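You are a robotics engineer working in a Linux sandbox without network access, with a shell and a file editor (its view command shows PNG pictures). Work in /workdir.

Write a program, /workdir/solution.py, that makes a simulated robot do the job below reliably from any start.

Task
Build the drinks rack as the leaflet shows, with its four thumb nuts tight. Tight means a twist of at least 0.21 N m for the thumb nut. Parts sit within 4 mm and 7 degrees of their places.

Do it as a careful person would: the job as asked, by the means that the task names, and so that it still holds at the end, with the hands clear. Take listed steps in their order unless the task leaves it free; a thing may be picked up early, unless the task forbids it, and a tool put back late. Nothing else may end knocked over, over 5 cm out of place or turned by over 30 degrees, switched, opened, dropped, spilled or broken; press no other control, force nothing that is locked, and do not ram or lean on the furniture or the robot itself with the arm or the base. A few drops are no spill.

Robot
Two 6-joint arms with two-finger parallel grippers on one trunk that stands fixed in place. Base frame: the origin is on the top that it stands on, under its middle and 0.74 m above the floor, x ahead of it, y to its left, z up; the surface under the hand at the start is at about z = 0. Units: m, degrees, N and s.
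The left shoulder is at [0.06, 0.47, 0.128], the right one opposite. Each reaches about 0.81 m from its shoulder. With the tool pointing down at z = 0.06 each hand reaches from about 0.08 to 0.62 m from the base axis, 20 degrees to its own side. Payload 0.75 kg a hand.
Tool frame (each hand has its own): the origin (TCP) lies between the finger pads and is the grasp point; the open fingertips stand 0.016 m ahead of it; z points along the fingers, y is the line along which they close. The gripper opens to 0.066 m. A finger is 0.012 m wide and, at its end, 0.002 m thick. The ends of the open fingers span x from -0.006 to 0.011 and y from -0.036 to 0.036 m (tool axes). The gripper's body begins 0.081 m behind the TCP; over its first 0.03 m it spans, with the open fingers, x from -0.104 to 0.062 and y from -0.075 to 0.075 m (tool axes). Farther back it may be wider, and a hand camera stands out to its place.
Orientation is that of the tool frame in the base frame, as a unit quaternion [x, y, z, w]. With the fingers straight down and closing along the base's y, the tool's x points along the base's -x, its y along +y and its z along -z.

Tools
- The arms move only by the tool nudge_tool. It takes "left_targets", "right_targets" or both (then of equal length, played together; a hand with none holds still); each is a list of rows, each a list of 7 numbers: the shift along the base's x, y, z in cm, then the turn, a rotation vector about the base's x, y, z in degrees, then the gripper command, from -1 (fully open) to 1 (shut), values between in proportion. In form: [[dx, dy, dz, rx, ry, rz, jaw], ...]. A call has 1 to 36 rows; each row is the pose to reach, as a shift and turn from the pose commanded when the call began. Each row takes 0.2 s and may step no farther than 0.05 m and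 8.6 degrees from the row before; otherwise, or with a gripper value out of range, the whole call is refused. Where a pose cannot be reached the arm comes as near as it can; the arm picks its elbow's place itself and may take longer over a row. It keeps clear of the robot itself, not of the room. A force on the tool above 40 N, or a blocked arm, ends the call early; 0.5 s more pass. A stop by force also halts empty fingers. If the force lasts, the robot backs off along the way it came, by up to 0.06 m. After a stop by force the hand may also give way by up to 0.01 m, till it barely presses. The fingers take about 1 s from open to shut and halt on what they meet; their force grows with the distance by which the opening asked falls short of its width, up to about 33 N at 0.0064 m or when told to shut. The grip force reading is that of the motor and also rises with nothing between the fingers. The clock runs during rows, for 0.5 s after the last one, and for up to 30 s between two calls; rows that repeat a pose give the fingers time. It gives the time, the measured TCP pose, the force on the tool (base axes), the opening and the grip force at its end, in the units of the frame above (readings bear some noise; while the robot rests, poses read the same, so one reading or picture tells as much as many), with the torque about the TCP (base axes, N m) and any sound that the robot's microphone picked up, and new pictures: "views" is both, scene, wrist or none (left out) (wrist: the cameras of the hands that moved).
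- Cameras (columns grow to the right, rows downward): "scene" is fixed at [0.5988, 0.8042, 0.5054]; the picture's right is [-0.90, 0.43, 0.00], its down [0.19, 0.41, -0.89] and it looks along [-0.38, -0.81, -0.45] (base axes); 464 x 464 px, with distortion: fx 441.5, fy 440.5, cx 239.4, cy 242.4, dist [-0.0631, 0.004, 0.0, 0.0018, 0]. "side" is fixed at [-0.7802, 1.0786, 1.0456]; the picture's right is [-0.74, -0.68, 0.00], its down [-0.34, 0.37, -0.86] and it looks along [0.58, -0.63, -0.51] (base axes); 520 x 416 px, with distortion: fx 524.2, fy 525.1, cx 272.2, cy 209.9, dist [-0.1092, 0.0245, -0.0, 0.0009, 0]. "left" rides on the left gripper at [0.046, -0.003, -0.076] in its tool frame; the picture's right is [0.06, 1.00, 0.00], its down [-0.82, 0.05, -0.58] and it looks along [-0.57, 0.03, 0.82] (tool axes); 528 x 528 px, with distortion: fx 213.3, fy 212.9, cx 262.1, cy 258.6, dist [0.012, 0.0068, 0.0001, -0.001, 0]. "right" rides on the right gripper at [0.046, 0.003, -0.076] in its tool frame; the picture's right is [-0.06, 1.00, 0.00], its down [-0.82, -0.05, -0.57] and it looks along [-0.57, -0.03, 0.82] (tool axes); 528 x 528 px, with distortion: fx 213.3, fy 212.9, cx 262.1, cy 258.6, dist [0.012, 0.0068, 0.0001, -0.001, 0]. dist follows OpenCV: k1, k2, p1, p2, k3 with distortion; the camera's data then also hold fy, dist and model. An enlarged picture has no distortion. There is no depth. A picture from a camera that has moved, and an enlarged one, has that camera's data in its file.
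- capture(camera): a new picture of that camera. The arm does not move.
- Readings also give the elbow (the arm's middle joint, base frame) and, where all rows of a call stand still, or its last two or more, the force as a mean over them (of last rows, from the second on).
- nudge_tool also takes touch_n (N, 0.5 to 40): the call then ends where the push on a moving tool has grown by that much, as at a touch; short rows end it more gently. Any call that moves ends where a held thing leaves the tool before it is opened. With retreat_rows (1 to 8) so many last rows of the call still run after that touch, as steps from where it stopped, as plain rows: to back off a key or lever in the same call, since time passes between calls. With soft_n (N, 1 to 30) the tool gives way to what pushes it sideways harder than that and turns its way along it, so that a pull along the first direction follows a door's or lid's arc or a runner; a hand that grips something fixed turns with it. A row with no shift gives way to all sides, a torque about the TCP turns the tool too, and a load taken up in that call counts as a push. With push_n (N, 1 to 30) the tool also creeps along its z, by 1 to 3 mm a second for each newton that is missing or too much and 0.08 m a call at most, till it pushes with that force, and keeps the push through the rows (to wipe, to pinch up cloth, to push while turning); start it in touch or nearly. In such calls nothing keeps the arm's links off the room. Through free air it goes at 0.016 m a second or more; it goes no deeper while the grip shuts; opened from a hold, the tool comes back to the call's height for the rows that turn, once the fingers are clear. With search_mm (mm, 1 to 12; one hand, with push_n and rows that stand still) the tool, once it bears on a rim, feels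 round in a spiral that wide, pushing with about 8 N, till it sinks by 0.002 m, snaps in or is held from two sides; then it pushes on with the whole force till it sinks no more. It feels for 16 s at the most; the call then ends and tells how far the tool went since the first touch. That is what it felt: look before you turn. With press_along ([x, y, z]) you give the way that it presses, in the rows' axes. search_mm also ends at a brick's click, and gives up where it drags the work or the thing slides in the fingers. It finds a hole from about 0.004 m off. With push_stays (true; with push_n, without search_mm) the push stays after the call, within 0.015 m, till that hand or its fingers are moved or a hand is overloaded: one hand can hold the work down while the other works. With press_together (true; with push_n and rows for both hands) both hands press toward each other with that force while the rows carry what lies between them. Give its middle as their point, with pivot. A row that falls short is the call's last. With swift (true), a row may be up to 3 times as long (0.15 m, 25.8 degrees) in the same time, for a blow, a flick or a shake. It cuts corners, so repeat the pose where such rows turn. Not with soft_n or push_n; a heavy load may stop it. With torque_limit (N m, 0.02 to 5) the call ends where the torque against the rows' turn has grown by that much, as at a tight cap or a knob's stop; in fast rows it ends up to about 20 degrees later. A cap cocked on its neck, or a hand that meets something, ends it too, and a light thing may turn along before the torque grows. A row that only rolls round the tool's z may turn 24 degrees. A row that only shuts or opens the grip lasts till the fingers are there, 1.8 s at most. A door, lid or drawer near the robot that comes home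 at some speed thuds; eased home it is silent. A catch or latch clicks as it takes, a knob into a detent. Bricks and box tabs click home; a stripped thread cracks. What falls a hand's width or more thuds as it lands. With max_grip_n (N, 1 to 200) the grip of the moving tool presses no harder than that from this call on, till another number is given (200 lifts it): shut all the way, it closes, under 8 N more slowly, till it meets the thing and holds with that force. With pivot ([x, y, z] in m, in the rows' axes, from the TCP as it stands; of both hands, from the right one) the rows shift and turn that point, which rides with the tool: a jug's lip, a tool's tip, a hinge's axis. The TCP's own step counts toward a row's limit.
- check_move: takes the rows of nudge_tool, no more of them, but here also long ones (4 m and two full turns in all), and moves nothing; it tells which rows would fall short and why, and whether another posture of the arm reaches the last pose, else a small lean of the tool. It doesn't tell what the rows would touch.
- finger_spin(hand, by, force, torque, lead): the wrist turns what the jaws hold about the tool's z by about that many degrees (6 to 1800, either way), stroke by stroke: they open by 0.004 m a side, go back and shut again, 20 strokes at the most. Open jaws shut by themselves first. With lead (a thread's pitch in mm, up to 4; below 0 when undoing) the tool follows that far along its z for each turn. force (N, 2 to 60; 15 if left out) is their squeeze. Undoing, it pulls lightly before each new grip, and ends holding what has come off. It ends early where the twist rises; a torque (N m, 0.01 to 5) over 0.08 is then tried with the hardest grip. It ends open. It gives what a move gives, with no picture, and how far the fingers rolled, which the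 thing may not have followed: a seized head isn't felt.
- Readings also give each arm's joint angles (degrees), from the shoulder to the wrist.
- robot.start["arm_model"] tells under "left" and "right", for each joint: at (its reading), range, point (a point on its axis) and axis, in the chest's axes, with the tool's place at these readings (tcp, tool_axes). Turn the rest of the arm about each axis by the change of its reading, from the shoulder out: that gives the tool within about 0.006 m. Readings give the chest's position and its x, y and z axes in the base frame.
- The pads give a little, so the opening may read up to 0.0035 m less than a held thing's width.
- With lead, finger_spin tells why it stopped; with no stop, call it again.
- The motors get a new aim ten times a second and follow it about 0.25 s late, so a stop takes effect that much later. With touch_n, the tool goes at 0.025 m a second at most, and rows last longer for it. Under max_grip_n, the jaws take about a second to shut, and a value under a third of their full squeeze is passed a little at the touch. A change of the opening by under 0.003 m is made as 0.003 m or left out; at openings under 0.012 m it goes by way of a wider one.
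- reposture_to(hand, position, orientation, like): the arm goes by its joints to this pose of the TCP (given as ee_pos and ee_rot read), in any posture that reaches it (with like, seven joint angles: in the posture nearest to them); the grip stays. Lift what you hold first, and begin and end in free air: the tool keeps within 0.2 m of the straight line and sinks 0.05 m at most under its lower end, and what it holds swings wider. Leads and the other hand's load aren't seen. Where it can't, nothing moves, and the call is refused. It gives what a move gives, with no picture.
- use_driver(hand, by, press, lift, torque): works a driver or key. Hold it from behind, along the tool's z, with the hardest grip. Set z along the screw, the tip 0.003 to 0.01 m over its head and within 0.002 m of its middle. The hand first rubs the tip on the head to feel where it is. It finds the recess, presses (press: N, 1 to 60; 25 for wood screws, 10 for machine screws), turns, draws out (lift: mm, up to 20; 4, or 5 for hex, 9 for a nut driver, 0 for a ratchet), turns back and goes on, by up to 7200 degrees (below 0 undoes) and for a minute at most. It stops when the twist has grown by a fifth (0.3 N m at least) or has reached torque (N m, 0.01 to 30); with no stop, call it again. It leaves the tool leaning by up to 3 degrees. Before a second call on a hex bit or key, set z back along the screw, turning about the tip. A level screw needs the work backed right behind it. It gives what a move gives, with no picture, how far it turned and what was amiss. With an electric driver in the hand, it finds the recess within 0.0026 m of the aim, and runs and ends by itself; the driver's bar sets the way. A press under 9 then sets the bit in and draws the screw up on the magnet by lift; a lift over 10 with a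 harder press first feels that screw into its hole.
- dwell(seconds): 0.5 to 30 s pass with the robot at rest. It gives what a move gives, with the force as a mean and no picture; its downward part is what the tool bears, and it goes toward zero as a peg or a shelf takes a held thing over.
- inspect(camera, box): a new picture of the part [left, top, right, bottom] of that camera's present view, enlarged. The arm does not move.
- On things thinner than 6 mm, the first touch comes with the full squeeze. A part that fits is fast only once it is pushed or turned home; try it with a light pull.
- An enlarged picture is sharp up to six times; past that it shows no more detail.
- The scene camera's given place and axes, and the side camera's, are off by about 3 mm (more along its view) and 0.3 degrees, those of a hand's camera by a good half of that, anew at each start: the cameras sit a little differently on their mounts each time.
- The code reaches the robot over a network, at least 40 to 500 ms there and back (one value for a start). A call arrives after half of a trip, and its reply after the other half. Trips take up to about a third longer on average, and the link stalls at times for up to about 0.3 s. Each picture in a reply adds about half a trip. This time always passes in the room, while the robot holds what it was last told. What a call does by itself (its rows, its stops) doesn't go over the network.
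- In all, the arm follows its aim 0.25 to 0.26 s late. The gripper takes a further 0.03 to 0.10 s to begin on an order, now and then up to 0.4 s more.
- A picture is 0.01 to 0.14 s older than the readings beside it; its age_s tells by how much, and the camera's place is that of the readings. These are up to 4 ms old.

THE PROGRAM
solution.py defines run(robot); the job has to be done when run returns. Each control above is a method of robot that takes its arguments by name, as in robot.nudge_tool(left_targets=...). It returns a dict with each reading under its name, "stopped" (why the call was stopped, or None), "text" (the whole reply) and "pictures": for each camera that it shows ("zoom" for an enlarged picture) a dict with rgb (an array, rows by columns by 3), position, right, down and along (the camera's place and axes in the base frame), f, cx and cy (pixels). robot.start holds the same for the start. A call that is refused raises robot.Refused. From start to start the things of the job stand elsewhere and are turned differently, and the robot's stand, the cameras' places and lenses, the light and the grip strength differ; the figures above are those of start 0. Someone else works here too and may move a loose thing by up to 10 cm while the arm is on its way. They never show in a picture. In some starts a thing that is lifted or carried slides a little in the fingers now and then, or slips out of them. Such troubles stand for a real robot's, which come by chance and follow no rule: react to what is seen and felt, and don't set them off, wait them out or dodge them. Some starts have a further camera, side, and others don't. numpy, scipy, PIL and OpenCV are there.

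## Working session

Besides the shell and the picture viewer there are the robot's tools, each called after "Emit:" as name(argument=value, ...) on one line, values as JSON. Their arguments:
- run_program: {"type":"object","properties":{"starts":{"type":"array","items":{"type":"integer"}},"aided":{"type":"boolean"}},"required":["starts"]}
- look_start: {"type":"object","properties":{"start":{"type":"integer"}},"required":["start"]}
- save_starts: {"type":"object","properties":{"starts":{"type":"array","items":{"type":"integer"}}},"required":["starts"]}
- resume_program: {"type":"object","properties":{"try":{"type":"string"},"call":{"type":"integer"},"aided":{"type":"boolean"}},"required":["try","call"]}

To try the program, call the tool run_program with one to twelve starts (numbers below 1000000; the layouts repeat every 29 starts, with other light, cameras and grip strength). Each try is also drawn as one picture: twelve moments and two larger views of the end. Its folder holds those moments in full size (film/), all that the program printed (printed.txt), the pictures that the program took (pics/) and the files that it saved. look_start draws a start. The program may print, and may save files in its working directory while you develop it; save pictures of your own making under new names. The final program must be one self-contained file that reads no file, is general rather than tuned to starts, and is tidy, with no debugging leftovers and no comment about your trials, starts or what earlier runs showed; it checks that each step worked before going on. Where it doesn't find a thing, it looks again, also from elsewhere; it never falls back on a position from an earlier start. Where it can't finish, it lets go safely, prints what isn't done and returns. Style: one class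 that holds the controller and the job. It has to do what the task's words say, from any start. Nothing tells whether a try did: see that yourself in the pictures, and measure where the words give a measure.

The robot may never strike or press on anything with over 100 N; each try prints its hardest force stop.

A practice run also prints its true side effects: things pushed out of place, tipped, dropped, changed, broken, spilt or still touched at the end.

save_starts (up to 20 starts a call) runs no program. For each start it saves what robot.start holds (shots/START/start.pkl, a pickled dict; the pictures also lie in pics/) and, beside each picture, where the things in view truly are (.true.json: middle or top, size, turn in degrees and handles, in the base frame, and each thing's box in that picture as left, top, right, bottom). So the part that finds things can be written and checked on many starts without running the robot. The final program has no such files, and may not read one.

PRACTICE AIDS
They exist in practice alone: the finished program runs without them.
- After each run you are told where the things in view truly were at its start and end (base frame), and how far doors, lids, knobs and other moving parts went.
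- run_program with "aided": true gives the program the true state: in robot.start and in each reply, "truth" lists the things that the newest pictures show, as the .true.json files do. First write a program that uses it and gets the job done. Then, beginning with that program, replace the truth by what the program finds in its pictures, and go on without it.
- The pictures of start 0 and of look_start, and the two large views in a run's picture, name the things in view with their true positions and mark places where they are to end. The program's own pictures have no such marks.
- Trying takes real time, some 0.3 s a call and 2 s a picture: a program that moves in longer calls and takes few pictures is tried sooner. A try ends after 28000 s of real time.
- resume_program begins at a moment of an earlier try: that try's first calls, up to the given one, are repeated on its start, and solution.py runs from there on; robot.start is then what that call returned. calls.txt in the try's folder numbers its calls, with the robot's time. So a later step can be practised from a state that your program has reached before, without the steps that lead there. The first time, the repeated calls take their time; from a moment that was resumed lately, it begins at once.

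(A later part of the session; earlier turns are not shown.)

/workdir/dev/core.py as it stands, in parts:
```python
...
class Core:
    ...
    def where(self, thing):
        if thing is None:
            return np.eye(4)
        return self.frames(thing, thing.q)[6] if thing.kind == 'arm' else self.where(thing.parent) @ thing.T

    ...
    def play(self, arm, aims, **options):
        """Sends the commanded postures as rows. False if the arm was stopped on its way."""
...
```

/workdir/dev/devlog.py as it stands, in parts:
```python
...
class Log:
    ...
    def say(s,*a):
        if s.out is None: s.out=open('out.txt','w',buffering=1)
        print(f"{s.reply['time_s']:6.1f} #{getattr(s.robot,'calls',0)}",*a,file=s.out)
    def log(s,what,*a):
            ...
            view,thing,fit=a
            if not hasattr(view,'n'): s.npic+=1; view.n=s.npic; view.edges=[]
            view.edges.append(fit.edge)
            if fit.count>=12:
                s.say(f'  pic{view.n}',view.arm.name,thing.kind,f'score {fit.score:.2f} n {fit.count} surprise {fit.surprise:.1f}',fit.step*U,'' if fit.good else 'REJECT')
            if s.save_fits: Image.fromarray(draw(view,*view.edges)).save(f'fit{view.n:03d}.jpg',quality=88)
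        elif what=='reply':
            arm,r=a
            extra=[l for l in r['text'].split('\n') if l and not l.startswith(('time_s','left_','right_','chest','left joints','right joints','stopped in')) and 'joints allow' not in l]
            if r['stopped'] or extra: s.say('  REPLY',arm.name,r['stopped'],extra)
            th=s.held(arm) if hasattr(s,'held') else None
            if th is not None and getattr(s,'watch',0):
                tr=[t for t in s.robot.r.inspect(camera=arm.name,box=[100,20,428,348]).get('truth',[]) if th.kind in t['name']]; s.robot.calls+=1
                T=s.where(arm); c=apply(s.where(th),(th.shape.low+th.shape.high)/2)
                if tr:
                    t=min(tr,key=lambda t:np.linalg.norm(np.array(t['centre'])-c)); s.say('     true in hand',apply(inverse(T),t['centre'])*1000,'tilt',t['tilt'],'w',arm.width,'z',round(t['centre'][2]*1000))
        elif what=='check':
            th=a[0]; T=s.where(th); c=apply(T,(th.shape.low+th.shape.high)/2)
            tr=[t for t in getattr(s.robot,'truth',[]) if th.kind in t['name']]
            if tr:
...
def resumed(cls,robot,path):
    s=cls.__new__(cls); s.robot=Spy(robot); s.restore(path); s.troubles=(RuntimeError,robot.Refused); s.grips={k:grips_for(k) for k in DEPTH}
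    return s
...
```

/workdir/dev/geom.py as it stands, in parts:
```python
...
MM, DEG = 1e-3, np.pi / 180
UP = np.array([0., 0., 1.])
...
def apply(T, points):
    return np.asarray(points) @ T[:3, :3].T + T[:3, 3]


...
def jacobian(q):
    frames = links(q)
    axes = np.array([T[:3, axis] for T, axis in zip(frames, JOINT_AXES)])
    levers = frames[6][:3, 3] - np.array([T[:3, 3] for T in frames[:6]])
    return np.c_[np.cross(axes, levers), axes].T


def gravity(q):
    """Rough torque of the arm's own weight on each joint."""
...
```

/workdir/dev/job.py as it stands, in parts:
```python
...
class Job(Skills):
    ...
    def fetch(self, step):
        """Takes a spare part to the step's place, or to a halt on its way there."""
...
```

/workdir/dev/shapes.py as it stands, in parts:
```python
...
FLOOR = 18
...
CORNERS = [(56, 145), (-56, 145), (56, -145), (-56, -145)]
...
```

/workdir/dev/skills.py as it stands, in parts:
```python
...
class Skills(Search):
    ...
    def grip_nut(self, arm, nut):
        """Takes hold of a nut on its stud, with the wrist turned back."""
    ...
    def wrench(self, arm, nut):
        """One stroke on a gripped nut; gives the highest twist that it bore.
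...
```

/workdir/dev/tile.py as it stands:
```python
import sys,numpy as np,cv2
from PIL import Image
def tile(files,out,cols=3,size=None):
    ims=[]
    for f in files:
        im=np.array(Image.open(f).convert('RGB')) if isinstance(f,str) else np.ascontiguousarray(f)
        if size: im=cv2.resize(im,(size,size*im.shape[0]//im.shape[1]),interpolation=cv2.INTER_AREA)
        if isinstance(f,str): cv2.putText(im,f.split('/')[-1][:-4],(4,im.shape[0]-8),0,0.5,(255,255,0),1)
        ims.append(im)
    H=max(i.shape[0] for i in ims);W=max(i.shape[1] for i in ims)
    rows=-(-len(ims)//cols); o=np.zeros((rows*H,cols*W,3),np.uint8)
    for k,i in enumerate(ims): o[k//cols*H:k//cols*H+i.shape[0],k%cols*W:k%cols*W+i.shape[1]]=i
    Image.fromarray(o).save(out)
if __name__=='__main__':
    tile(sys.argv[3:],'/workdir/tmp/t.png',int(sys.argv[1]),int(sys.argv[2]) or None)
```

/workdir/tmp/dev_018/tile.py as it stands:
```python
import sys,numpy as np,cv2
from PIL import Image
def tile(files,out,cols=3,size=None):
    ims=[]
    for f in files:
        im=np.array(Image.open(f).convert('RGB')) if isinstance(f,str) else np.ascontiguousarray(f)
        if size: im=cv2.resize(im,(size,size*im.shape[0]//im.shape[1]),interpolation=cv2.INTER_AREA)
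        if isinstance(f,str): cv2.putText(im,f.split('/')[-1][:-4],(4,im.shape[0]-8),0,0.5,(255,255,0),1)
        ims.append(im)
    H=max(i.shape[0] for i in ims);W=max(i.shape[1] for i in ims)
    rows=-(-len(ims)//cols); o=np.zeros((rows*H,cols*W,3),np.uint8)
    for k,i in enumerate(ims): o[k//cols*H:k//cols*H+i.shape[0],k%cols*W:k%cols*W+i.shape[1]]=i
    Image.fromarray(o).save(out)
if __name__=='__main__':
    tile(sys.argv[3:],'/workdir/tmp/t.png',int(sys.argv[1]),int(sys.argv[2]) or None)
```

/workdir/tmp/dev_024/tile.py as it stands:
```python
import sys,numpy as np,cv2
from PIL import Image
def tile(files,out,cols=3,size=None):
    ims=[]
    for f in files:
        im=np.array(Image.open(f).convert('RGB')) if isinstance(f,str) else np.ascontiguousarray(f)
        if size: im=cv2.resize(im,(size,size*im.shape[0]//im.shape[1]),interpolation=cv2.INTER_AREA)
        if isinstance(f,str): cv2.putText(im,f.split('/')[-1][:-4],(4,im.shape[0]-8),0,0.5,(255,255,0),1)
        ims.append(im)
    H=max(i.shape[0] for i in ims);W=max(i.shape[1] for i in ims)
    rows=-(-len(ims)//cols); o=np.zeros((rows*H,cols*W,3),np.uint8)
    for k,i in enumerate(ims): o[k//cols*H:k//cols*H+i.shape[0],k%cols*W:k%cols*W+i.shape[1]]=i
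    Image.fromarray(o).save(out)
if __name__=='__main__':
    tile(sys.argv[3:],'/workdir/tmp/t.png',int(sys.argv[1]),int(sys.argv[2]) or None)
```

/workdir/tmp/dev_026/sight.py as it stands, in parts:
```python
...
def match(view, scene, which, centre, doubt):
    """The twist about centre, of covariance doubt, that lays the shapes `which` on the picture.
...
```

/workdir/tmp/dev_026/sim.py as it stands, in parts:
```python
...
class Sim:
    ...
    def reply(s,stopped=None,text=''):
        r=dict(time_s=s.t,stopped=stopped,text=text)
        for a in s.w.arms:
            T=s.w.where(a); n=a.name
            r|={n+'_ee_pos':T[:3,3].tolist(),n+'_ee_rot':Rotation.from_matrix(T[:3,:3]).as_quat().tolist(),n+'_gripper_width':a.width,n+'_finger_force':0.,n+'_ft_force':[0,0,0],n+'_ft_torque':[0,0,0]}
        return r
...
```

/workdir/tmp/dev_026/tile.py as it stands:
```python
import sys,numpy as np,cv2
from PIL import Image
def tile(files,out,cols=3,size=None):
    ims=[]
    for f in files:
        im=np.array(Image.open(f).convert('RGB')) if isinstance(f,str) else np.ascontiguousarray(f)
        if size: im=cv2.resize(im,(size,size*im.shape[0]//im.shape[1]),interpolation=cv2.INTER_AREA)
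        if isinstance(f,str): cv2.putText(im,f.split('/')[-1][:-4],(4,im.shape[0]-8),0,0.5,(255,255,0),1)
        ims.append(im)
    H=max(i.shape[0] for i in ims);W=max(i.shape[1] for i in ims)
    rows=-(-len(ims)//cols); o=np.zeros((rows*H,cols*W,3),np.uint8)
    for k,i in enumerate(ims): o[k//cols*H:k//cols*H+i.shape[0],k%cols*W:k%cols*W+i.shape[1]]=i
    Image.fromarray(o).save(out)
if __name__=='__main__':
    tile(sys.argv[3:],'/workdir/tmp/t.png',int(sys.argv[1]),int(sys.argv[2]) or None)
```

```bash
cd /workdir; echo == 0; awk '/PLAN deck/{p=1} p' runs/030_start0/out.txt | grep -E "PLAN|TROUBLE|short|placed|in hand |REPLY|FOUND|seated" | grep -v "torque grew\|in hand 2" | cut -c1-125 | awk 'NR<14 || NR>22' | head -75
```

```text
== 0
 526.7 #437 PLAN deck left tilt 30 0.012 2.2 False [358.19 232.78   0.05] [355.24 -62.37 153.02]
 545.7 #449      true in hand [ 13.65 -50.24  17.79] tilt 1 w 0.0117 z 26
 547.3 #451      true in hand [ 13.32 -50.07  17.85] tilt 1 w 0.0117 z 52
 547.3 #452   in hand [ 0.31  0.12 -0.17 -0.68 -0.08  0.03]
 549.8 #453   REPLY left stopped in row 4 (left hand): the held thing left the tool; the commanded pose is now the measured o
 549.8 #454      true in hand [ 69.28 -48.31 117.01] tilt 0 w 0.0 z 15
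 551.8 #455 TROUBLE the deck slipped out of the fingers
 559.5 #461 PLAN deck left tilt 30 0.012 3.6 False [359.94 230.91  -0.  ] [355.24 -62.36 153.02]
 574.1 #472      true in hand [ 14.46 -50.03  17.61] tilt 1 w 0.0117 z 26
 575.7 #474      true in hand [ 14.66 -50.05  18.17] tilt 2 w 0.0117 z 51
 575.7 #475   in hand [ 0.86  0.11 -0.47 -0.67 -0.11  0.02]
 583.5 #477      true in hand [  8.34 -46.02  20.96] tilt 1 w 0.0117 z 207
 589.2 #479   in hand [ 0.68  0.12 -0.19 -0.77 -0.3   0.24]
 602.9 #500      true in hand [  8.88 -45.06  21.47] tilt 0 w 0.0117 z 201
 604.1 #502      true in hand [  9.14 -44.84  21.  ] tilt 0 w 0.0117 z 198
 605.2 #504      true in hand [  9.26 -44.71  21.47] tilt 0 w 0.0117 z 194
 606.4 #506      true in hand [  8.44 -45.08  21.82] tilt 0 w 0.0117 z 188
 608.0 #508      true in hand [  9.03 -45.02  21.51] tilt 0 w 0.0117 z 176
 610.0 #510      true in hand [  9.07 -45.31  22.54] tilt 0 w 0.0117 z 169
 610.0 #510   seated [-1.71 -0.94  2.38 -0.71  0.59 -0.1 ] [3.6, -8.4, 4.9]
 610.0 #511   in hand [ 0.79  0.13 -0.64 -1.46 -1.17  0.34]
 610.0 #512   short [-1.33 -0.64  1.28  0.   -0.13  0.03]
 617.2 #516   placed [ 0.37  0.12  1.1   0.02 -0.08 -0.18]
 617.2 #516 PLAN nut left tilt 0 0.028 0.8 False [141.82 151.11  -0.09] [411.23  82.65 178.25]
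 639.5 #531   in hand [-1.06  0.24 -0.5   0.07 -0.43 -0.05]
 649.3 #537   in hand [-1.21  0.3  -0.31  0.05 -0.33 -0.07]
 657.3 #547   seated [-1.01  1.21 -1.08  0.35  0.2   0.17] [-2.9, 2.8, -0.5]
 657.3 #549   in hand [-1.18  0.37 -0.35  0.05 -0.43 -0.06]
 657.3 #549   short [-0.31  1.88 -1.08  0.21  0.17  0.02]
 663.3 #553   placed [ 0.15  0.32 -1.65 -0.17  0.12 -0.59]
 896.5 #678 PLAN nut left tilt 0 0.028 0.0 False [326.67 381.47  -0.16] [298.66  83.15 178.06]
 913.1 #692   in hand [-2.18  0.29 -0.66  0.05 -0.55 -0.09]
 920.4 #696   in hand [-2.18  0.31 -0.67  0.02 -0.44 -0.13]
 928.4 #706   seated [-0.07  0.55  3.82 -0.32 -0.22  0.02] [-0.5, 1.2, 4.9]
 928.4 #708   in hand [-2.07  0.32 -0.83 -0.01 -0.34 -0.19]
 928.4 #708   short [-0.47  1.33  3.73 -0.18 -0.28  0.09]
 931.0 #712   in hand [-2.22  0.31 -0.58 -0.03 -0.59 -0.21]
 938.7 #722   seated [ 0.49 -1.07  3.3  -0.58 -0.18 -0.15] [-0.1, 0.0, 11.1]
 938.7 #724   in hand [-2.06  0.32 -0.85 -0.03 -0.39 -0.23]
 938.7 #724   short [ 0.02 -0.33  3.65 -0.33 -0.29 -0.16]
 941.2 #728   in hand [-2.15  0.32 -0.7  -0.06 -0.64 -0.24]
 949.0 #738   seated [ 0.67 -0.39  3.72 -0.31 -0.27 -0.01] [-1.7, 0.9, 8.8]
 949.0 #740   in hand [-2.13  0.32 -0.78 -0.06 -0.61 -0.26]
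 949.0 #740   short [ 0.02 -0.08  3.55 -0.29 -0.25 -0.11]
 951.5 #744   in hand [-2.2   0.31 -0.64 -0.07 -0.82 -0.27]
 959.4 #754   seated [-0.04  0.27  3.48 -0.65 -0.33  0.12] [-0.9, 2.0, 11.1]
 959.4 #756   in hand [-2.03  0.32 -0.91 -0.09 -0.45 -0.29]
 959.4 #756   short [-0.38  1.    3.65 -0.22 -0.31  0.16]
 962.0 #760   in hand [-2.2   0.31 -0.64 -0.12 -0.84 -0.29]
 974.9 #778   seated [ 0.14 -0.86  3.46 -0.31 -0.08 -0.09] [-1.4, 2.4, 5.5]
 974.9 #780   in hand [-2.06  0.31 -0.87 -0.13 -0.59 -0.3 ]
 974.9 #780   short [-0.74  0.48  3.76  0.1   0.06 -0.34]
 977.5 #782 TROUBLE the nut does not go in
 984.6 #785   in hand [-2.28  0.31 -0.54 -0.13 -1.31 -0.29]
 989.8 #789   seated [-0.01 -0.04 -0.38  0.06  0.18  0.13] [-4.2, 1.5, 4.5]
 989.8 #790   in hand [-2.2   0.31 -0.7  -0.11 -1.29 -0.29]
 989.8 #790   short [-0.18 -0.01 -0.34 -0.02  0.15  0.13]
 995.1 #794   placed [-0.11 -0.02 -0.31 -0.37 -0.26 -0.14]
 995.1 #794 PLAN nut left tilt 0 0.028 0.0 False [327.49 381.83  -0.82] [298.98  85.16 178.53]
1008.3 #808   in hand [-1.07  0.25 -0.7  -0.1  -0.31  0.1 ]
1015.7 #812   in hand [-1.02  0.29 -0.7  -0.07 -0.04  0.1 ]
1023.9 #822   seated [ 0.04  0.3   3.67 -0.47 -0.3   0.35] [-2.0, 1.6, 11.1]
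1023.9 #824   in hand [-0.88  0.3  -0.92 -0.06  0.19  0.15]
1023.9 #824   short [-0.73  0.81  3.89 -0.2  -0.15  0.13]
1026.6 #828   in hand [-1.02  0.31 -0.71 -0.07 -0.1   0.21]
1034.4 #838   seated [-0.23  0.45  3.74 -0.26 -0.13  0.19] [-0.6, 1.9, 10.7]
1034.4 #840   in hand [-0.86  0.31 -0.95 -0.06  0.12  0.22]
1034.4 #840   short [-1.25  0.77  3.88  0.01  0.02  0.05]
1037.1 #844   in hand [-1.06  0.31 -0.62 -0.09 -0.33  0.25]
1044.9 #854   seated [-0.32  0.48  3.67 -0.14 -0.2   0.04] [-1.7, 0.7, 12.4]
1044.9 #856   in hand [-0.97  0.31 -0.78 -0.08 -0.36  0.3 ]
1044.9 #856   short [-1.19  0.62  3.74 -0.25 -0.09 -0.13]
1047.5 #860   in hand [-0.99  0.31 -0.73 -0.08 -0.41  0.32]
1060.1 #878   seated [ 0.75 -0.67  3.37 -0.36 -0.28 -0.01] [2.1, -1.5, 14.6]
1060.1 #880   in hand [-1.    0.31 -0.76 -0.05 -0.61  0.35]
```

```bash
cd /workdir; echo == 16; awk '/PLAN nut/{p=1} p' runs/030_start16/out.txt | cut -c1-125 | head -42
```

```text
== 16
 639.0 #533 PLAN nut left tilt 0 0.028 1.2 False [433.14 460.51  -0.01] [412.55  79.85 178.07]
 645.0 #534   REPLY right None ['head pan, tilt: [-4.4, 62.3]']
 650.8 #535   REPLY left None ['head pan, tilt: [-4.4, 62.3]']
 650.8 #536   pic123 left nut score 0.80 n 140 surprise 1.4 [-0.45 -1.24 -0.2  -0.3   3.93 -5.33] 
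 653.2 #537   REPLY left None ['head pan, tilt: [-4.4, 62.3]']
 653.2 #538   pic124 left nut score 0.82 n 146 surprise 0.9 [ 0.1  -0.07  0.29 -0.22 -0.42  0.94] 
 654.6 #539   REPLY left None ['head pan, tilt: [-4.4, 62.3]']
 655.4 #540   REPLY left None ['head pan, tilt: [-4.4, 62.3]']
 656.4 #541   REPLY left None ['head pan, tilt: [-4.4, 62.3]']
 656.4 #541   lined up [-0.2  -0.02  0.16  0.07 -0.05 -0.19]
 657.2 #542   REPLY left None ['head pan, tilt: [-4.4, 62.3]']
 659.1 #543   REPLY left None ['head pan, tilt: [-4.4, 62.3]']
 659.1 #543   gripped 0.0264 22.7 [ 0.47 -0.17 -0.65  0.07 -0.05  0.38]
 660.2 #544   REPLY left None ['head pan, tilt: [-4.4, 62.3]']
 661.8 #546   REPLY left None ['head pan, tilt: [-4.4, 62.3]']
 661.8 #548   pic125 left nut score 0.81 n 179 surprise 0.4 [ 0.08  0.52  0.28 -0.39 -0.06  0.1 ] 
 661.8 #548   in hand [-0.12  0.09 -0.72 -0.03 -0.33  0.11]
 670.4 #549   REPLY left None ['head pan, tilt: [-4.4, 62.3]']
 670.4 #551   pic126 left deck score 0.92 n 296 surprise 2.2 [ 0.52 -1.13 -1.17  0.17  0.14  0.07] 
 670.4 #552   pic127 left nut score 0.82 n 178 surprise 0.5 [-0.   -0.83  1.23 -0.13 -0.12  0.15] 
 670.4 #552   in hand [-0.22  0.07  0.81 -0.03 -0.46  0.29]
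 672.3 #553   REPLY left None ['head pan, tilt: [-4.4, 62.3]']
 673.5 #555   REPLY left None ['head pan, tilt: [-4.4, 62.3]']
 674.8 #557   REPLY left None ['head pan, tilt: [-4.4, 62.3]']
 674.8 #558   lined up [ 1.14 -0.8   3.74 -0.51 -0.54 -0.2 ]
 676.1 #559   REPLY left None ['head pan, tilt: [-4.4, 62.3]']
 677.2 #561   REPLY left None ['head pan, tilt: [-4.4, 62.3]']
 678.4 #563   REPLY left None ['head pan, tilt: [-4.4, 62.3]']
 679.5 #565   REPLY left None ['head pan, tilt: [-4.4, 62.3]']
 679.5 #566   lined up [-0.37  0.7   0.72 -0.22 -0.11  0.05]
 680.8 #567   REPLY left None ['head pan, tilt: [-4.4, 62.3]']
 682.0 #569   REPLY left None ['head pan, tilt: [-4.4, 62.3]']
 683.3 #571   REPLY left None ['head pan, tilt: [-4.4, 62.3]']
 684.5 #573   REPLY left None ['head pan, tilt: [-4.4, 62.3]']
 684.5 #574   lined up [-0.09 -0.5   2.11 -0.22 -0.11  0.05]
 686.1 #575   REPLY left None ['head pan, tilt: [-4.4, 62.3]']
 686.1 #576   entered [ 0.7   0.29  0.39  0.24  0.01 -0.21] [5.3, -6.0, 3.1]
 687.9 #577   REPLY left None ['head pan, tilt: [-4.4, 62.3]']
 687.9 #578   seated [ 0.9   0.22 -1.22  0.33  0.06  0.15] [1.6, -1.3, 0.2]
 687.9 #579   pic128 left deck score 0.96 n 199 surprise 1.0 [ 0.05 -0.36 -0.46  0.04  0.05  0.07] 
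 687.9 #580   pic129 left nut score 0.76 n 182 surprise 0.2 [-0.03  0.02 -0.37 -0.49 -0.05 -0.  ] 
 687.9 #580   pic129 left nut score 0.77 n 182 surprise 1.6 [-0.02  3.46 -5.21 -0.58 -0.05  0.03] 
```

```bash
cd /workdir; sed -i "s/getattr(s,'watch',0)/getattr(s,'spying',0)/; s/'stopped in'))/'stopped in','head pan'))/" dev/devlog.py; awk '$1>915 && $1<940' runs/030_start0/out.txt | grep -v "true in" | cut -c1-120 | head -24;  awk '$1>687 && $1<740' runs/030_start16/out.txt | grep -v "true in\|head pan" | cut -c1-120 | head -24
```

```text
 920.4 #695   pic143 left deck score 0.78 n 475 surprise 2.5 [-0.02 -0.79 -2.11 -0.12 -0.2   0.23] 
 920.4 #696   pic144 left nut score 0.82 n 170 surprise 0.2 [ 0.04 -0.03 -0.06  0.11  0.05 -0.01] 
 920.4 #696   in hand [-2.18  0.31 -0.67  0.02 -0.44 -0.13]
 925.0 #702   lined up [-0.2   0.57 -0.22  0.14 -0.01  0.12]
 926.6 #704   entered [-0.13 -0.15  3.86 -0.02 -0.02  0.02] [3.4, -5.1, 3.5]
 928.4 #706   seated [-0.07  0.55  3.82 -0.32 -0.22  0.02] [-0.5, 1.2, 4.9]
 928.4 #707   pic145 left deck score 0.73 n 620 surprise 0.8 [-0.08  0.36 -0.29 -0.04 -0.04 -0.02] 
 928.4 #708   pic146 left nut score 0.80 n 169 surprise 0.2 [ 0.02  0.   -0.2   0.1   0.06 -0.03] 
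 928.4 #708   pic146 left nut score 0.80 n 170 surprise 1.5 [ 0.02  3.46 -5.06  0.07  0.05 -0.03] 
 928.4 #708   in hand [-2.07  0.32 -0.83 -0.01 -0.34 -0.19]
 928.4 #708   short [-0.47  1.33  3.73 -0.18 -0.28  0.09]
 931.0 #711   pic147 left deck score 0.81 n 486 surprise 1.3 [ 0.24  0.49 -0.56 -0.07 -0.01 -0.02] 
 931.0 #712   pic148 left nut score 0.82 n 168 surprise 0.1 [-0.01 -0.01  0.29 -0.25  0.02 -0.01] 
 931.0 #712   in hand [-2.22  0.31 -0.58 -0.03 -0.59 -0.21]
 935.4 #718   lined up [ 0.11  0.21 -1.11  0.07 -0.12  0.13]
 937.0 #720   entered [ 0.29 -0.82  3.52 -0.41 -0.17  0.1 ] [1.9, -3.3, 4.3]
 938.7 #722   seated [ 0.49 -1.07  3.3  -0.58 -0.18 -0.15] [-0.1, 0.0, 11.1]
 938.7 #723   pic149 left deck score 0.73 n 623 surprise 0.5 [-0.14 -0.   -0.14  0.01 -0.02 -0.03] 
 938.7 #724   pic150 left nut score 0.81 n 170 surprise 0.1 [ 0.03  0.02 -0.32  0.2   0.03 -0.01] 
 938.7 #724   in hand [-2.06  0.32 -0.85 -0.03 -0.39 -0.23]
 938.7 #724   short [ 0.02 -0.33  3.65 -0.33 -0.29 -0.16]
 687.9 #578   seated [ 0.9   0.22 -1.22  0.33  0.06  0.15] [1.6, -1.3, 0.2]
 687.9 #579   pic128 left deck score 0.96 n 199 surprise 1.0 [ 0.05 -0.36 -0.46  0.04  0.05  0.07] 
 687.9 #580   pic129 left nut score 0.76 n 182 surprise 0.2 [-0.03  0.02 -0.37 -0.49 -0.05 -0.  ] 
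 687.9 #580   pic129 left nut score 0.77 n 182 surprise 1.6 [-0.02  3.46 -5.21 -0.58 -0.05  0.03] 
 687.9 #580   in hand [-0.03  0.05  0.52 -0.02 -0.94  0.32]
 687.9 #580   short [ 0.71 -0.87 -1.43  0.62 -0.21  0.09]
 693.6 #584   pic130 left deck score 0.71 n 208 surprise 3.2 [ 0.13 -1.01  0.2   0.31  0.04  0.25] 
 693.6 #584   pic130 left nut score 0.88 n 142 surprise 1.2 [-0.2  -0.26  0.84 -0.98 -0.74  0.2 ] 
 693.6 #584   placed [ 0.19 -0.25 -0.7  -0.44 -1.07 -0.43]
 697.6 #587   pic131 left nut score 0.69 n 200 surprise 1.1 [ 0.2  -0.86 -0.1  -0.17  0.09  0.37] 
 700.6 #590   lined up [ 0.41 -0.2  -0.88  0.06  0.2  -0.02]
 703.9 #592   SCREW height 5.1 miss [-0.6   0.83 -1.2   0.3   0.29 -0.02] 0.0266 23.3
 704.9 #593     twist 11 -0.04 0.0266 [-4.  4. -0.] 0.07
 715.9 #595     twist 287 0.01 0.0266 [-3.  3. -2.] 0.08
 723.0 #599   pic132 left nut score 0.02 n 200 surprise 0.8 [ 0.47  0.65  0.32  0.04  0.03 -0.05] REJECT
 723.0 #599   pic132 left deck score 0.12 n 242 surprise 0.6 [ 0.02  0.47  0.3  -0.01  0.   -0.03] REJECT
 723.0 #599 ASTRAY deck
 723.0 #600   pic133 left base score 0.62 n 116 surprise 0.8 [ 0.07  0.15 -0.45  0.04 -0.06 -0.01] 
 723.0 #600   pic133 left base score 0.36 n 96 surprise 2.3 [ 5.11 -1.98 -1.58 -0.04  3.1  -4.15] REJECT
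 723.0 #600   pic133 left base score 0.62 n 115 surprise 2.9 [ 0.02  0.08 -0.47  0.01 -4.12  5.63] 
 723.0 #600   pic133 left base score 0.49 n 109 surprise 2.1 [-2.4  11.32  7.82 -0.02 -0.08  0.24] REJECT
 723.0 #600   pic133 left base score 0.44 n 97 surprise 3.4 [-2.15 11.5   7.71  0.02  3.95 -5.35] REJECT
 723.0 #600   pic133 left base score 0.50 n 109 surprise 3.5 [-2.49 11.28  7.88 -0.05 -4.15  5.87] 
 723.0 #600   pic133 left base score 0.18 n 256 surprise 0.6 [ 0.96 -2.06 -1.76 -0.   -0.02  0.08] REJECT
```

```bash
cd /workdir; python3 dev/tile.py 4 400 runs/030_start0/fit{143,144,145,146}.jpg runs/030_start16/fit{130,131,132,133}.jpg
```

```text
(no output)
```

View /workdir/tmp/t.png

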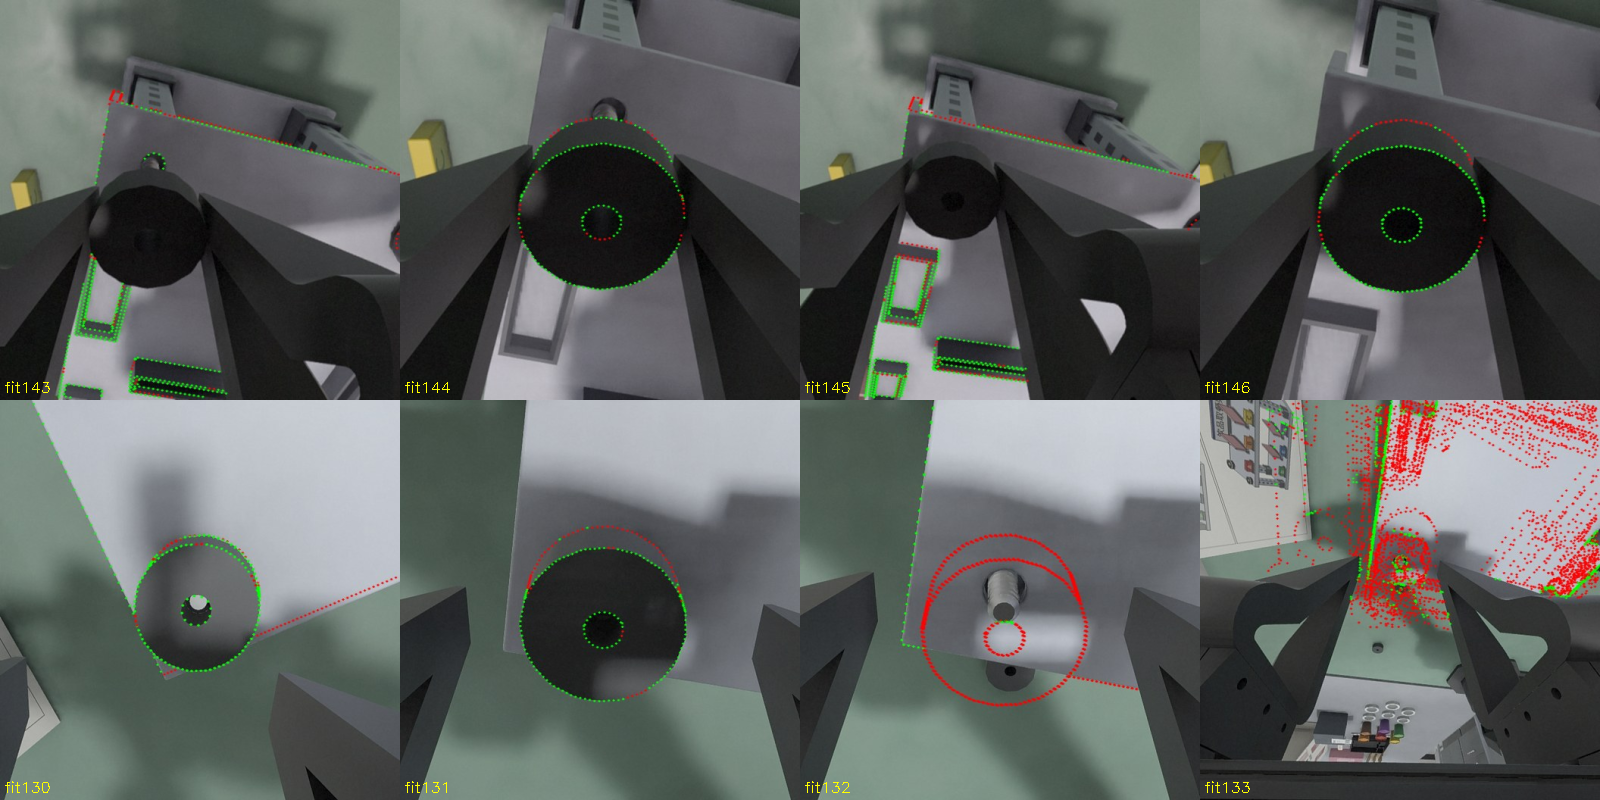

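```bash
cd /workdir; cat > dev/nuts.py <<'E'
import re,sys,numpy as np
for d in sys.argv[1:]:
    o=None; print(d)
    for l in open(d+'/out.txt'):
        m=re.match(r'\s*([\d.]+) #(\d+)\s+(.*)',l)
        if not m: continue
        r=m[3]; v=lambda:np.array(re.search(r'\[([^]]*)\]',r)[1].split(),float)
        if r.startswith('PLAN'):
            if o: print(o+last)
            o=f' #{m[2]} {r.split()[2][0]} {np.round(np.array(re.findall(r"\[([^]]*)\]",r)[1].split(),float))[:2]} short' if r.split()[1]=='nut' else None; last=''
        elif o is None: continue
        elif r.startswith('short'): o+=f' {v()[2]:.1f}'
        elif r.startswith('placed'): o+=f' placed {6+v()[2]:.1f} h'
        elif r.startswith('SCREW'): o+=f' {float(r.split()[2]):.1f}'
        elif r.startswith('twist'):
            last=f' -> {r.split()[2]}'
        elif r.startswith('TROUBLE'): o+=last+' <'+r[8:38]+'>'; last=''
    if o: print(o[:300]+last)
E
python3 dev/nuts.py runs/030_* | cut -c1-220
```

```text
runs/030_start0
 #516 l [411.  83.] short -1.1 placed 4.3 h 4.1 3.4 2.5 1.7 1.0 0.2 -0.6 -1.5 -> 0.315
 #678 l [299.  83.] short 3.7 3.6 3.5 3.6 3.8 <the nut does not go in> -0.3 placed 5.7 h
 #794 l [299.  85.] short 3.9 3.9 3.7 3.5 3.7 <the nut does not go in> 0.9 placed 6.2 h
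 #910 l [298.  85.] short 3.4 3.5 3.7 3.6 -2.5 placed 3.8 h 3.8 3.2 2.4 1.7 0.9 -0.1 -0.9 -1.7 -2.1 -> 0.33
 #1171 l [170.  -0.] short -1.2 placed 4.7 h
 #1199 r [ 412. -206.] short <the nut slipped out of the fin> <not found: nut> <not found: nut> <not found: nut> <not found: nut> <not found: nut> <not found: nut>
runs/030_start11
 #503 l [368.  81.] short -0.1 placed 4.2 h 4.5 3.7 3.0 2.1 1.4 0.6 -0.3 -1.0 -> 0.335
 #673 l [255.  80.] short 0.1 placed 4.7 h 5.0 4.2 3.5 2.6 2.0 1.3 0.6 -0.2 -0.8 -0.8 -> 0.325
 #830 l [140.  30.] short -0.9 placed 4.8 h
 #858 r [ 370. -208.] short -2.2 placed 5.0 h 4.9 4.1 2.9 2.1 1.4 0.5 -0.3 -1.0 -1.1 -> 0.315
 #1018 l [140.  30.] short <the fingers missed the nut>
 #1036 l [140.  30.] short <the fingers missed the nut>
 #1070 l [140.  30.] short <the fingers missed the nut>
 #1104 l [140.  30.] short -0.7 placed 4.9 h
 #1133 r [ 257. -209.] short 4.0 3.9 -2.0 placed 4.4 h 4.5 3.5 2.7 1.9 1.0 0.2 -0.6 -1.3 -> 0.36
runs/030_start16
 #533 l [413.  80.] short -1.4 placed 5.3 h 5.1 -> 0.01 <a nut does not show on its stu> <a nut does not show on its stu> <a nut does not show on its stu> <a nut does not show on its stu> <a nut does not show on its stu>
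runs/030_start2
 #486 l [417. 135.] short 3.7 3.5 3.6 3.6 3.5 <the nut does not go in> -0.1 placed 5.2 h
 #610 l [416. 135.] short -2.5 placed 3.9 h 3.8 2.9 2.1 1.3 0.6 -0.2 -0.9 -1.7 -2.0 -> 0.355
 #791 l [305. 135.] short -2.2 placed 3.6 h 4.0 3.5 2.8 2.0 1.1 0.4 -0.4 -1.3 -1.8 -1.9 -1.8 -1.9 -1.9 -1.9 -> 0.105 <a nut does not get tight> -1.9 -1.9 -1.9 -2.0 -2.1 -> 0.31
 #1096 l [140.  30.] short -0.9 placed 5.0 h
 #1122 r [ 422. -155.] short -1.1 placed 5.3 h 5.2 4.5 3.6 2.8 2.1 1.3 0.6 -0.5 -0.2 -> 0.35
 #1295 l [140.  30.] short -0.7 placed 5.1 h
 #1325 r [ 306. -156.] short -1.2 placed 4.6 h 4.6 3.8 3.2 2.5 1.6 0.7 -0.2 -0.9 -1.3 -1.2 -> 0.32
runs/030_start22
 #542 l [364. 129.] short -1.9 placed 4.6 h 4.3 3.6 2.8 2.0 1.3 0.5 -0.6 -1.3 -1.7 -> 0.34
 #745 l [251. 129.] short 3.6 4.0 -0.6 placed 4.2 h 4.0 3.3 2.6 1.9 0.9 0.2 -0.5 -1.3 -1.8 -1.8 -> 0.341
 #966 r [ 360. -163.] short -2.2 placed 4.8 h 4.9 4.2 3.4 2.6 1.9 0.9 0.0 -0.6 -0.8 -> 0.319
 #1153 l [140.  -0.] short -0.9 placed 4.9 h
 #1183 r [ 246. -163.] short <the nut is not where it was>
 #1202 r [ 246. -162.] short -1.4 placed 4.1 h 4.3 3.6 3.0 2.3 1.5 0.8 -0.1 -1.0 -1.3 -> 0.31
runs/030_start5
 #499 l [416. 128.] short -2.0 placed 5.0 h 5.0 4.3 3.5 2.8 1.7 0.9 0.3 -0.7 -1.2 -> 0.325
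 #700 l [304. 127.] short -1.6 placed 4.9 h 5.0 4.1 3.2 2.5 1.7 1.1 0.4 -0.6 -1.2 -1.1 -1.1 -1.1 -> 0.239
 #910 r [ 417. -160.] short -1.9 placed 4.9 h 4.8 3.9 3.2 2.5 1.7 0.9 0.1 -0.8 -1.3 -> 0.259
 #1105 l [110.  -0.] short 0.2 placed 5.3 h
 #1134 r [ 306. -162.] short -1.4 placed 4.5 h 4.6 3.6 2.9 2.3 1.4 0.5 -0.3 -1.1 -1.4 -1.6 -1.4 -> 0.319
runs/030_start6
 #452 l [366.  75.] short -2.5 placed 4.6 h 4.4 4.1 3.3 2.4 1.7 0.8 0.1 -0.7 -1.6 -2.0 -2.0 -> 0.24
 #670 l [253.  77.] short 0.7 placed 4.5 h 4.6 3.9 3.2 2.5 1.6 0.8 -0.1 -0.8 -1.3 -1.1 -1.3 -> 0.334
 #876 l [110.  -0.] short -0.7 placed 5.0 h
 #902 r [ 362. -214.] short -2.0 placed 5.1 h 4.8 4.1 3.3 2.5 1.7 1.0 0.0 -0.8 -0.7 -0.5 -> 0.32
 #1081 l [110.  -0.] short -0.9 placed 5.0 h
 #1111 r [ 250. -214.] short -0.4 placed 4.2 h 4.5 3.8 3.2 2.3 1.7 0.8 -0.1 -0.9 -1.4 -> 0.33
runs/030_start9
 #689 l [412. 134.] short -1.9 placed 4.3 h 4.5 3.6 2.6 2.0 1.0 0.2 -0.4 -1.3 -> 0.345
 #869 l [300. 134.] short -1.8 placed 4.4 h 5.0 4.2 3.2 2.4 1.7 0.7 -0.0 -0.9 -> 0.363
 #1040 l [140.  30.] short -2.0 placed 4.4 h
 #1072 r [ 414. -153.] short -0.1 placed 5.3 h 5.5 4.8 4.0 3.1 2.4 1.4 0.6 -0.4 -0.7 -> 0.35
 #1228 l [140.  30.] short -0.9 placed 4.8 h
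 #1262 r [ 303. -157.] short -0.9 placed 5.0 h 5.3 4.5 3.9 2.9 2.1 1.2 0.5 -0.2 -> 0.31
```

```bash
cd /workdir/dev; cat > /tmp/n.py <<'E'
import re,sys,glob,pickle,numpy as np
np.set_printoptions(precision=1,suppress=True)
for d in sorted(glob.glob('/workdir/runs/030_*')):
    on=False
    for l in open(d+'/out.txt'):
        m=re.match(r'\s*([\d.]+) #(\d+)\s+(.*)',l)
        if not m: continue
        r=m[3]; v=lambda k=0:np.array(re.findall(r'\[([^]]*)\]',r)[k].split(),float)
        if r.startswith('PLAN'):
            on=r.split()[1]=='nut' and 'False' in r; hist=[]
            if on: at=v(1); arm=r.split()[2]; sh=np.array([60,470 if arm=='left' else -470]); rad=(at[:2]-sh)/np.linalg.norm(at[:2]-sh)
        elif not on: continue
        elif r.startswith('in hand') and not r.startswith('in hand 2'): ih=v()
        elif r.startswith('lined'): lu=v()
        elif r.startswith('entered'): en=v()
        elif r.startswith('short'):
            x=v(); R=np.array([rad,[-rad[1],rad[0]]])
            print(d[-7:],m[2],arm[0],at[:2].round(),'IN ' if x[2]<2 else 'out','lined',R@lu[:2],'entered',R@en[:2],'short',R@x[:2],round(x[2],1),'hand',ih[[0,2,4]])
        elif r.startswith('TROUBLE') or r.startswith('placed'): on=False
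E
python3 /tmp/n.py
```

```text
_start0 549 l [411.  83.] IN  lined [-0.4  0.2] entered [ 0.1 -0.6] short [-1.6  1. ] -1.1 hand [-1.2 -0.3 -0.4]
_start0 708 l [299.  83.] out lined [-0.6  0.1] entered [ 0.1 -0.2] short [-1.4  0.3] 3.7 hand [-2.1 -0.8 -0.3]
_start0 724 l [299.  83.] out lined [-0.1  0.2] entered [ 0.9 -0.2] short [ 0.3 -0.2] 3.6 hand [-2.1 -0.8 -0.4]
_start0 740 l [299.  83.] out lined [ 0.1 -0.1] entered [0.3 0.2] short [ 0.1 -0. ] 3.6 hand [-2.1 -0.8 -0.6]
_start0 756 l [299.  83.] out lined [-0.2  0. ] entered [-0.5  0. ] short [-1.1  0.2] 3.6 hand [-2.  -0.9 -0.5]
_start0 780 l [299.  83.] out lined [-0.2 -0.3] entered [-0.5  0.4] short [-0.8 -0.4] 3.8 hand [-2.1 -0.9 -0.6]
_start0 824 l [299.  85.] out lined [-0.2  0.1] entered [-0.4  0.4] short [-1.1 -0.2] 3.9 hand [-0.9 -0.9  0.2]
_start0 840 l [299.  85.] out lined [ 0.1 -0.2] entered [ 0.4 -0. ] short [-1.3 -0.7] 3.9 hand [-0.9 -0.9  0.1]
_start0 856 l [299.  85.] out lined [-0.7 -0.2] entered [ 1.4 -0.5] short [-1.2 -0.7] 3.7 hand [-1.  -0.8 -0.4]
_start0 880 l [299.  85.] out lined [ 0.1 -0.5] entered [1.6 0.8] short [ 0.2 -0.2] 3.5 hand [-1.  -0.8 -0.6]
_start0 896 l [299.  85.] out lined [-0.4 -0.2] entered [0.  1.3] short [-0.8  0.3] 3.7 hand [-1.  -0.8 -0.8]
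_start0 940 l [298.  85.] out lined [ 0.6 -0. ] entered [-0.3  0.3] short [0.4 0.4] 3.4 hand [-0.  -0.5 -0.5]
_start0 964 l [298.  85.] out lined [-0.6  0.1] entered [0.3 0.2] short [0.5 0.2] 3.5 hand [-0.  -0.5 -0.6]
_start0 980 l [298.  85.] out lined [-0.3  0.1] entered [0.2 0.3] short [-1.   0.1] 3.7 hand [-0.  -0.5 -0.8]
_start0 1004 l [298.  85.] out lined [-0.2  0. ] entered [-0.2  0.6] short [-0.  1.] 3.6 hand [ 0.  -0.6 -0.9]
_start0 1020 l [298.  85.] IN  lined [-0.4  0.1] entered [ 0.4 -0.6] short [ 0.8 -0.6] -2.6 hand [-0.  -0.5 -1.9]
start11 542 l [368.  81.] IN  lined [0.6 0.4] entered [-0.2 -1.1] short [ 0.5 -0.2] -0.1 hand [-0.4  0.1 -1.2]
start11 713 l [255.  80.] IN  lined [ 0.2 -0.4] entered [-0.4 -1.4] short [ 0.7 -0. ] 0.1 hand [ 1.7 -0.8 -0.4]
start11 889 r [ 370. -208.] IN  lined [ 0.3 -0.1] entered [-0.4  0.1] short [-1.   0.4] -2.2 hand [ 0.  -0.6 -0.2]
start11 1164 r [ 257. -209.] out lined [0.2 0.1] entered [ 1.4 -0.2] short [ 1.8 -0.4] 4.0 hand [-1.2  0.1 -1.1]
start11 1180 r [ 257. -209.] out lined [ 0.3 -0.4] entered [ 1.6 -0. ] short [ 0.8 -0.8] 3.9 hand [-1.2  0.1 -1.1]
start11 1196 r [ 257. -209.] IN  lined [ 0.4 -0.4] entered [0.4 0.5] short [ 0.1 -0.2] -2.0 hand [-1.1  0.  -1.6]
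start16 580 l [413.  80.] IN  lined [ 0.3 -0.4] entered [0.3 0.7] short [ 1.1 -0.1] -1.4 hand [-0.   0.5 -0.9]
_start2 532 l [417. 135.] out lined [ 0.1 -0. ] entered [-0.1  0.2] short [ 0.1 -0.5] 3.7 hand [-0.9  0.4 -0.6]
_start2 548 l [417. 135.] out lined [ 0.3 -0.2] entered [ 0.8 -0.5] short [ 0.3 -0.4] 3.5 hand [-1.   0.5 -0.8]
_start2 564 l [417. 135.] out lined [ 0.  -0.3] entered [-0.7  0.1] short [-0.  -0.9] 3.6 hand [-0.9  0.3 -0.5]
_start2 580 l [417. 135.] out lined [-0.3  0.1] entered [0.1 0. ] short [-0.  -0.4] 3.6 hand [-0.9  0.4 -0.8]
_start2 596 l [417. 135.] out lined [ 0.3 -0.3] entered [ 0.4 -0.2] short [ 0.6 -0.7] 3.5 hand [-0.9  0.3 -0.6]
_start2 640 l [416. 135.] IN  lined [-0.1  0.1] entered [0.3 0.4] short [ 0.7 -0.2] -2.5 hand [ 0.4 -1.  -1. ]
_start2 821 l [305. 135.] IN  lined [-0.  -0.6] entered [ 0.8 -0.2] short [-0.6 -0.7] -2.2 hand [-0.3 -0.9 -0.7]
_start2 1165 r [ 422. -155.] IN  lined [0.3 0.3] entered [-0.2  0.2] short [-0.5  0.2] -1.1 hand [-0.  -1.4 -0.3]
_start2 1356 r [ 306. -156.] IN  lined [-0.1 -0.3] entered [ 0.9 -0.9] short [-0.4  1.4] -1.2 hand [-0.2 -0.2 -0.5]
start22 590 l [364. 129.] IN  lined [ 0.4 -0.2] entered [-0.1 -0.1] short [0.6 1. ] -1.8 hand [ 0.1 -1.9 -1.7]
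start22 775 l [251. 129.] out lined [0.1 0.3] entered [ 0.8 -0.6] short [-0.4 -0.6] 3.6 hand [-0.4 -0.9 -5.3]
start22 807 l [251. 129.] out lined [-0.4  0.2] entered [0.6 0.4] short [-0.2  0.5] 4.0 hand [-0.3 -1.2 -6.2]
start22 823 l [251. 129.] IN  lined [0.4 0. ] entered [ 0.8 -0.2] short [-0.   0.4] -0.6 hand [-0.4 -1.1 -6.5]
start22 1005 r [ 360. -163.] IN  lined [ 0.2 -0.4] entered [ 0.1 -0.1] short [-0.4  0.4] -2.2 hand [ 1.6  0.8 -0.3]
start22 1233 r [ 246. -162.] IN  lined [0.1 0.1] entered [ 0.2 -0.1] short [-0.6 -0.4] -1.4 hand [ 0.5  0.3 -0.5]
_start5 546 l [416. 128.] IN  lined [-0.5 -0.8] entered [0.2 0.9] short [0.7 0.5] -2.0 hand [-1.2  0.4 -0.3]
_start5 730 l [304. 127.] IN  lined [ 0.  -0.4] entered [-0.3  0.2] short [ 0.5 -0.7] -1.6 hand [ 0.7 -1.6 -0.7]
_start5 953 r [ 417. -160.] IN  lined [ 0.1 -0.1] entered [ 0.9 -0. ] short [ 0.6 -0.6] -1.9 hand [-0.5 -0.6 -1. ]
_start5 1181 r [ 306. -162.] IN  lined [-0.5  0.1] entered [ 0.3 -0.4] short [-0.5  1.1] -1.4 hand [-0.3 -0.9 -1.6]
_start6 485 l [366.  75.] IN  lined [-0.1  0. ] entered [0.4 0.5] short [ 1.1 -0.3] -2.5 hand [ 0.3 -0.8 -1.6]
_start6 708 l [253.  77.] IN  lined [ 0.1 -0.1] entered [0.3 0. ] short [ 0.5 -0.1] 0.7 hand [-0.7  0.1 -1. ]
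_start6 933 r [ 362. -214.] IN  lined [-0.1  0.1] entered [ 0.2 -0.2] short [-0.1 -0.4] -2.0 hand [-0.8 -1.1 -1.3]
_start6 1142 r [ 250. -214.] IN  lined [ 0.3 -0.3] entered [0.2 0.1] short [-1.4 -0.6] -0.4 hand [-0.1 -0.1 -1.6]
_start9 736 l [412. 134.] IN  lined [ 0.9 -0.5] entered [0.2 0.5] short [ 0.3 -0.7] -1.9 hand [-0.6  2.5 -1.1]
_start9 899 l [300. 134.] IN  lined [ 0.3 -0.1] entered [ 0.8 -0.4] short [ 0.8 -0.9] -1.8 hand [ 1.   0.3 -1.2]
_start9 1103 r [ 414. -153.] IN  lined [ 0. -0.] entered [0.  0.2] short [-0.3  0.8] -0.1 hand [-1.1 -1.  -0.4]
_start9 1293 r [ 303. -157.] IN  lined [-0.3 -0.6] entered [0.1 0.3] short [-0.5  1. ] -0.9 hand [-1.  -0.9 -1.2]
```

```bash
cd /workdir/dev; ls ../runs/030_start16/*.pkl | tr '\n' ' '; cat > /tmp/tail.py <<'E'
def run(robot):
    s=resumed(X,robot,'/workdir/runs/030_start16/state533.pkl')
    try:
        a=s.left
        st=s.steps[10]; s.fetch(st); play=s.play; seat=apply(s.where(s.deck),np.r_[CORNERS[0],FLOOR]*MM); seat=s.where(st.thing)[:3,3]*[1,1,0]+[0,0,seat[2]]; n=[0]
        def watched(arm,aims,**k):
            parts=[aims[i:i+12] for i in range(0,len(aims),12)] if len(aims)>30 else [aims]
            for part in parts:
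                r=play(arm,part,**k); n[0]+=1
                tau=jacobian(arm.q).T@np.r_[s.reply['left_ft_force'],s.reply['left_ft_torque']]
                s.say('   P',n[0],np.round((apply(s.where(arm),(2.5*MM,0,.016))-seat)*1000,1),round(arm.q[5]/DEG),arm.width,'aim',None if arm.aim is None else arm.aim[1:3]/DEG,'aim-q',None if arm.aim is None else (arm.aim-arm.q)[:5]/DEG,'tau',tau[:5]); s.peek(seat+.015*UP,f'p{n[0]:02d}')
                if not r: break
            return r
        s.play=watched; s.say('trail',a.trail/DEG, gravity(a.q), a.q/DEG)
        for _ in range(2): s.grip_nut(a,st.thing); s.wrench(a,st.thing)
    except Exception: s.say(traceback.format_exc())
E
python3 build.py debug /tmp/tail.py
```

```text
../runs/030_start16/state126.pkl ../runs/030_start16/state160.pkl ../runs/030_start16/state210.pkl ../runs/030_start16/state271.pkl ../runs/030_start16/state364.pkl ../runs/030_start16/state415.pkl ../runs/030_start16/state448.pkl ../runs/030_start16/state481.pkl ../runs/030_start16/state533.pkl ../runs/030_start16/state652.pkl ../runs/030_start16/state83.pkl 
```

Emit:
resume_program(try="030_start16", call=533)

```text
start 16: the program ran to its end; ended at 764 s after 129 calls; force stops 0; side effects: none; picture: runs/031_start16/film.png
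truly, at the start (base frame, m): upper deck middle [0.369, 0.243, 0.015], turned 2.0 degrees; rack post middle [0.495, -0.303, 0.091], turned -90.0 degrees; bay divider middle [0.295, -0.312, 0.033], turned -90.0 degrees; rack post middle [0.495, -0.361, 0.091], turned -90.0 degrees; bay divider middle [0.295, -0.364, 0.033], turned -90.0 degrees; rack post middle [0.495, -0.419, 0.091], turned -90.0 degrees; bay divider middle [0.295, -0.416, 0.033], turned -90.0 degrees; rack post middle [0.495, -0.477, 0.091], turned -90.0 degrees; bay divider middle [0.295, -0.468, 0.033], turned -90.0 degrees; red bay tag middle [0.476, 0.065, 0.015], turned -175.0 degrees; orange bay tag middle [0.132, 0.155, 0.015], turned 176.0 degrees; yellow bay tag middle [0.476, -0.09, 0.015], turned -25.0 degrees; green bay tag middle [0.254, 0.401, 0.015], turned 76.0 degrees; blue bay tag middle [0.142, -0.091, 0.015], turned -96.0 degrees; purple bay tag middle [0.17, -0.348, 0.015], turned 49.0 degrees; drinks sign middle [0.405, -0.39, 0.038], turned -90.0 degrees
truly, at the end (base frame, m): upper deck middle [0.36, -0.065, 0.169], turned -90.0 degrees; rack post middle [0.304, -0.211, 0.101], turned 0.0 degrees; bay divider middle [0.295, -0.312, 0.033], turned -90.0 degrees; rack post middle [0.416, -0.21, 0.101], turned -90.0 degrees; bay divider middle [0.295, -0.364, 0.033], turned -90.0 degrees; rack post middle [0.416, 0.08, 0.101], turned -91.0 degrees; bay divider middle [0.362, -0.108, 0.043], turned -90.0 degrees; rack post middle [0.304, 0.08, 0.101], turned 0.0 degrees; bay divider middle [0.362, -0.022, 0.043], turned -90.0 degrees; red bay tag middle [0.113, -0.001, 0.015], turned 90.0 degrees; orange bay tag middle [0.132, 0.155, 0.015], turned 176.0 degrees;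 yellow bay tag middle [0.173, -0.001, 0.015], turned 90.0 degrees; green bay tag middle [0.297, 0.022, 0.033], turned 90.0 degrees; blue bay tag middle [0.297, -0.065, 0.033], turned -90.0 degrees; purple bay tag middle [0.298, -0.151, 0.033], turned 90.0 degrees; drinks sign middle [0.405, -0.39, 0.038], turned -90.0 degrees
```

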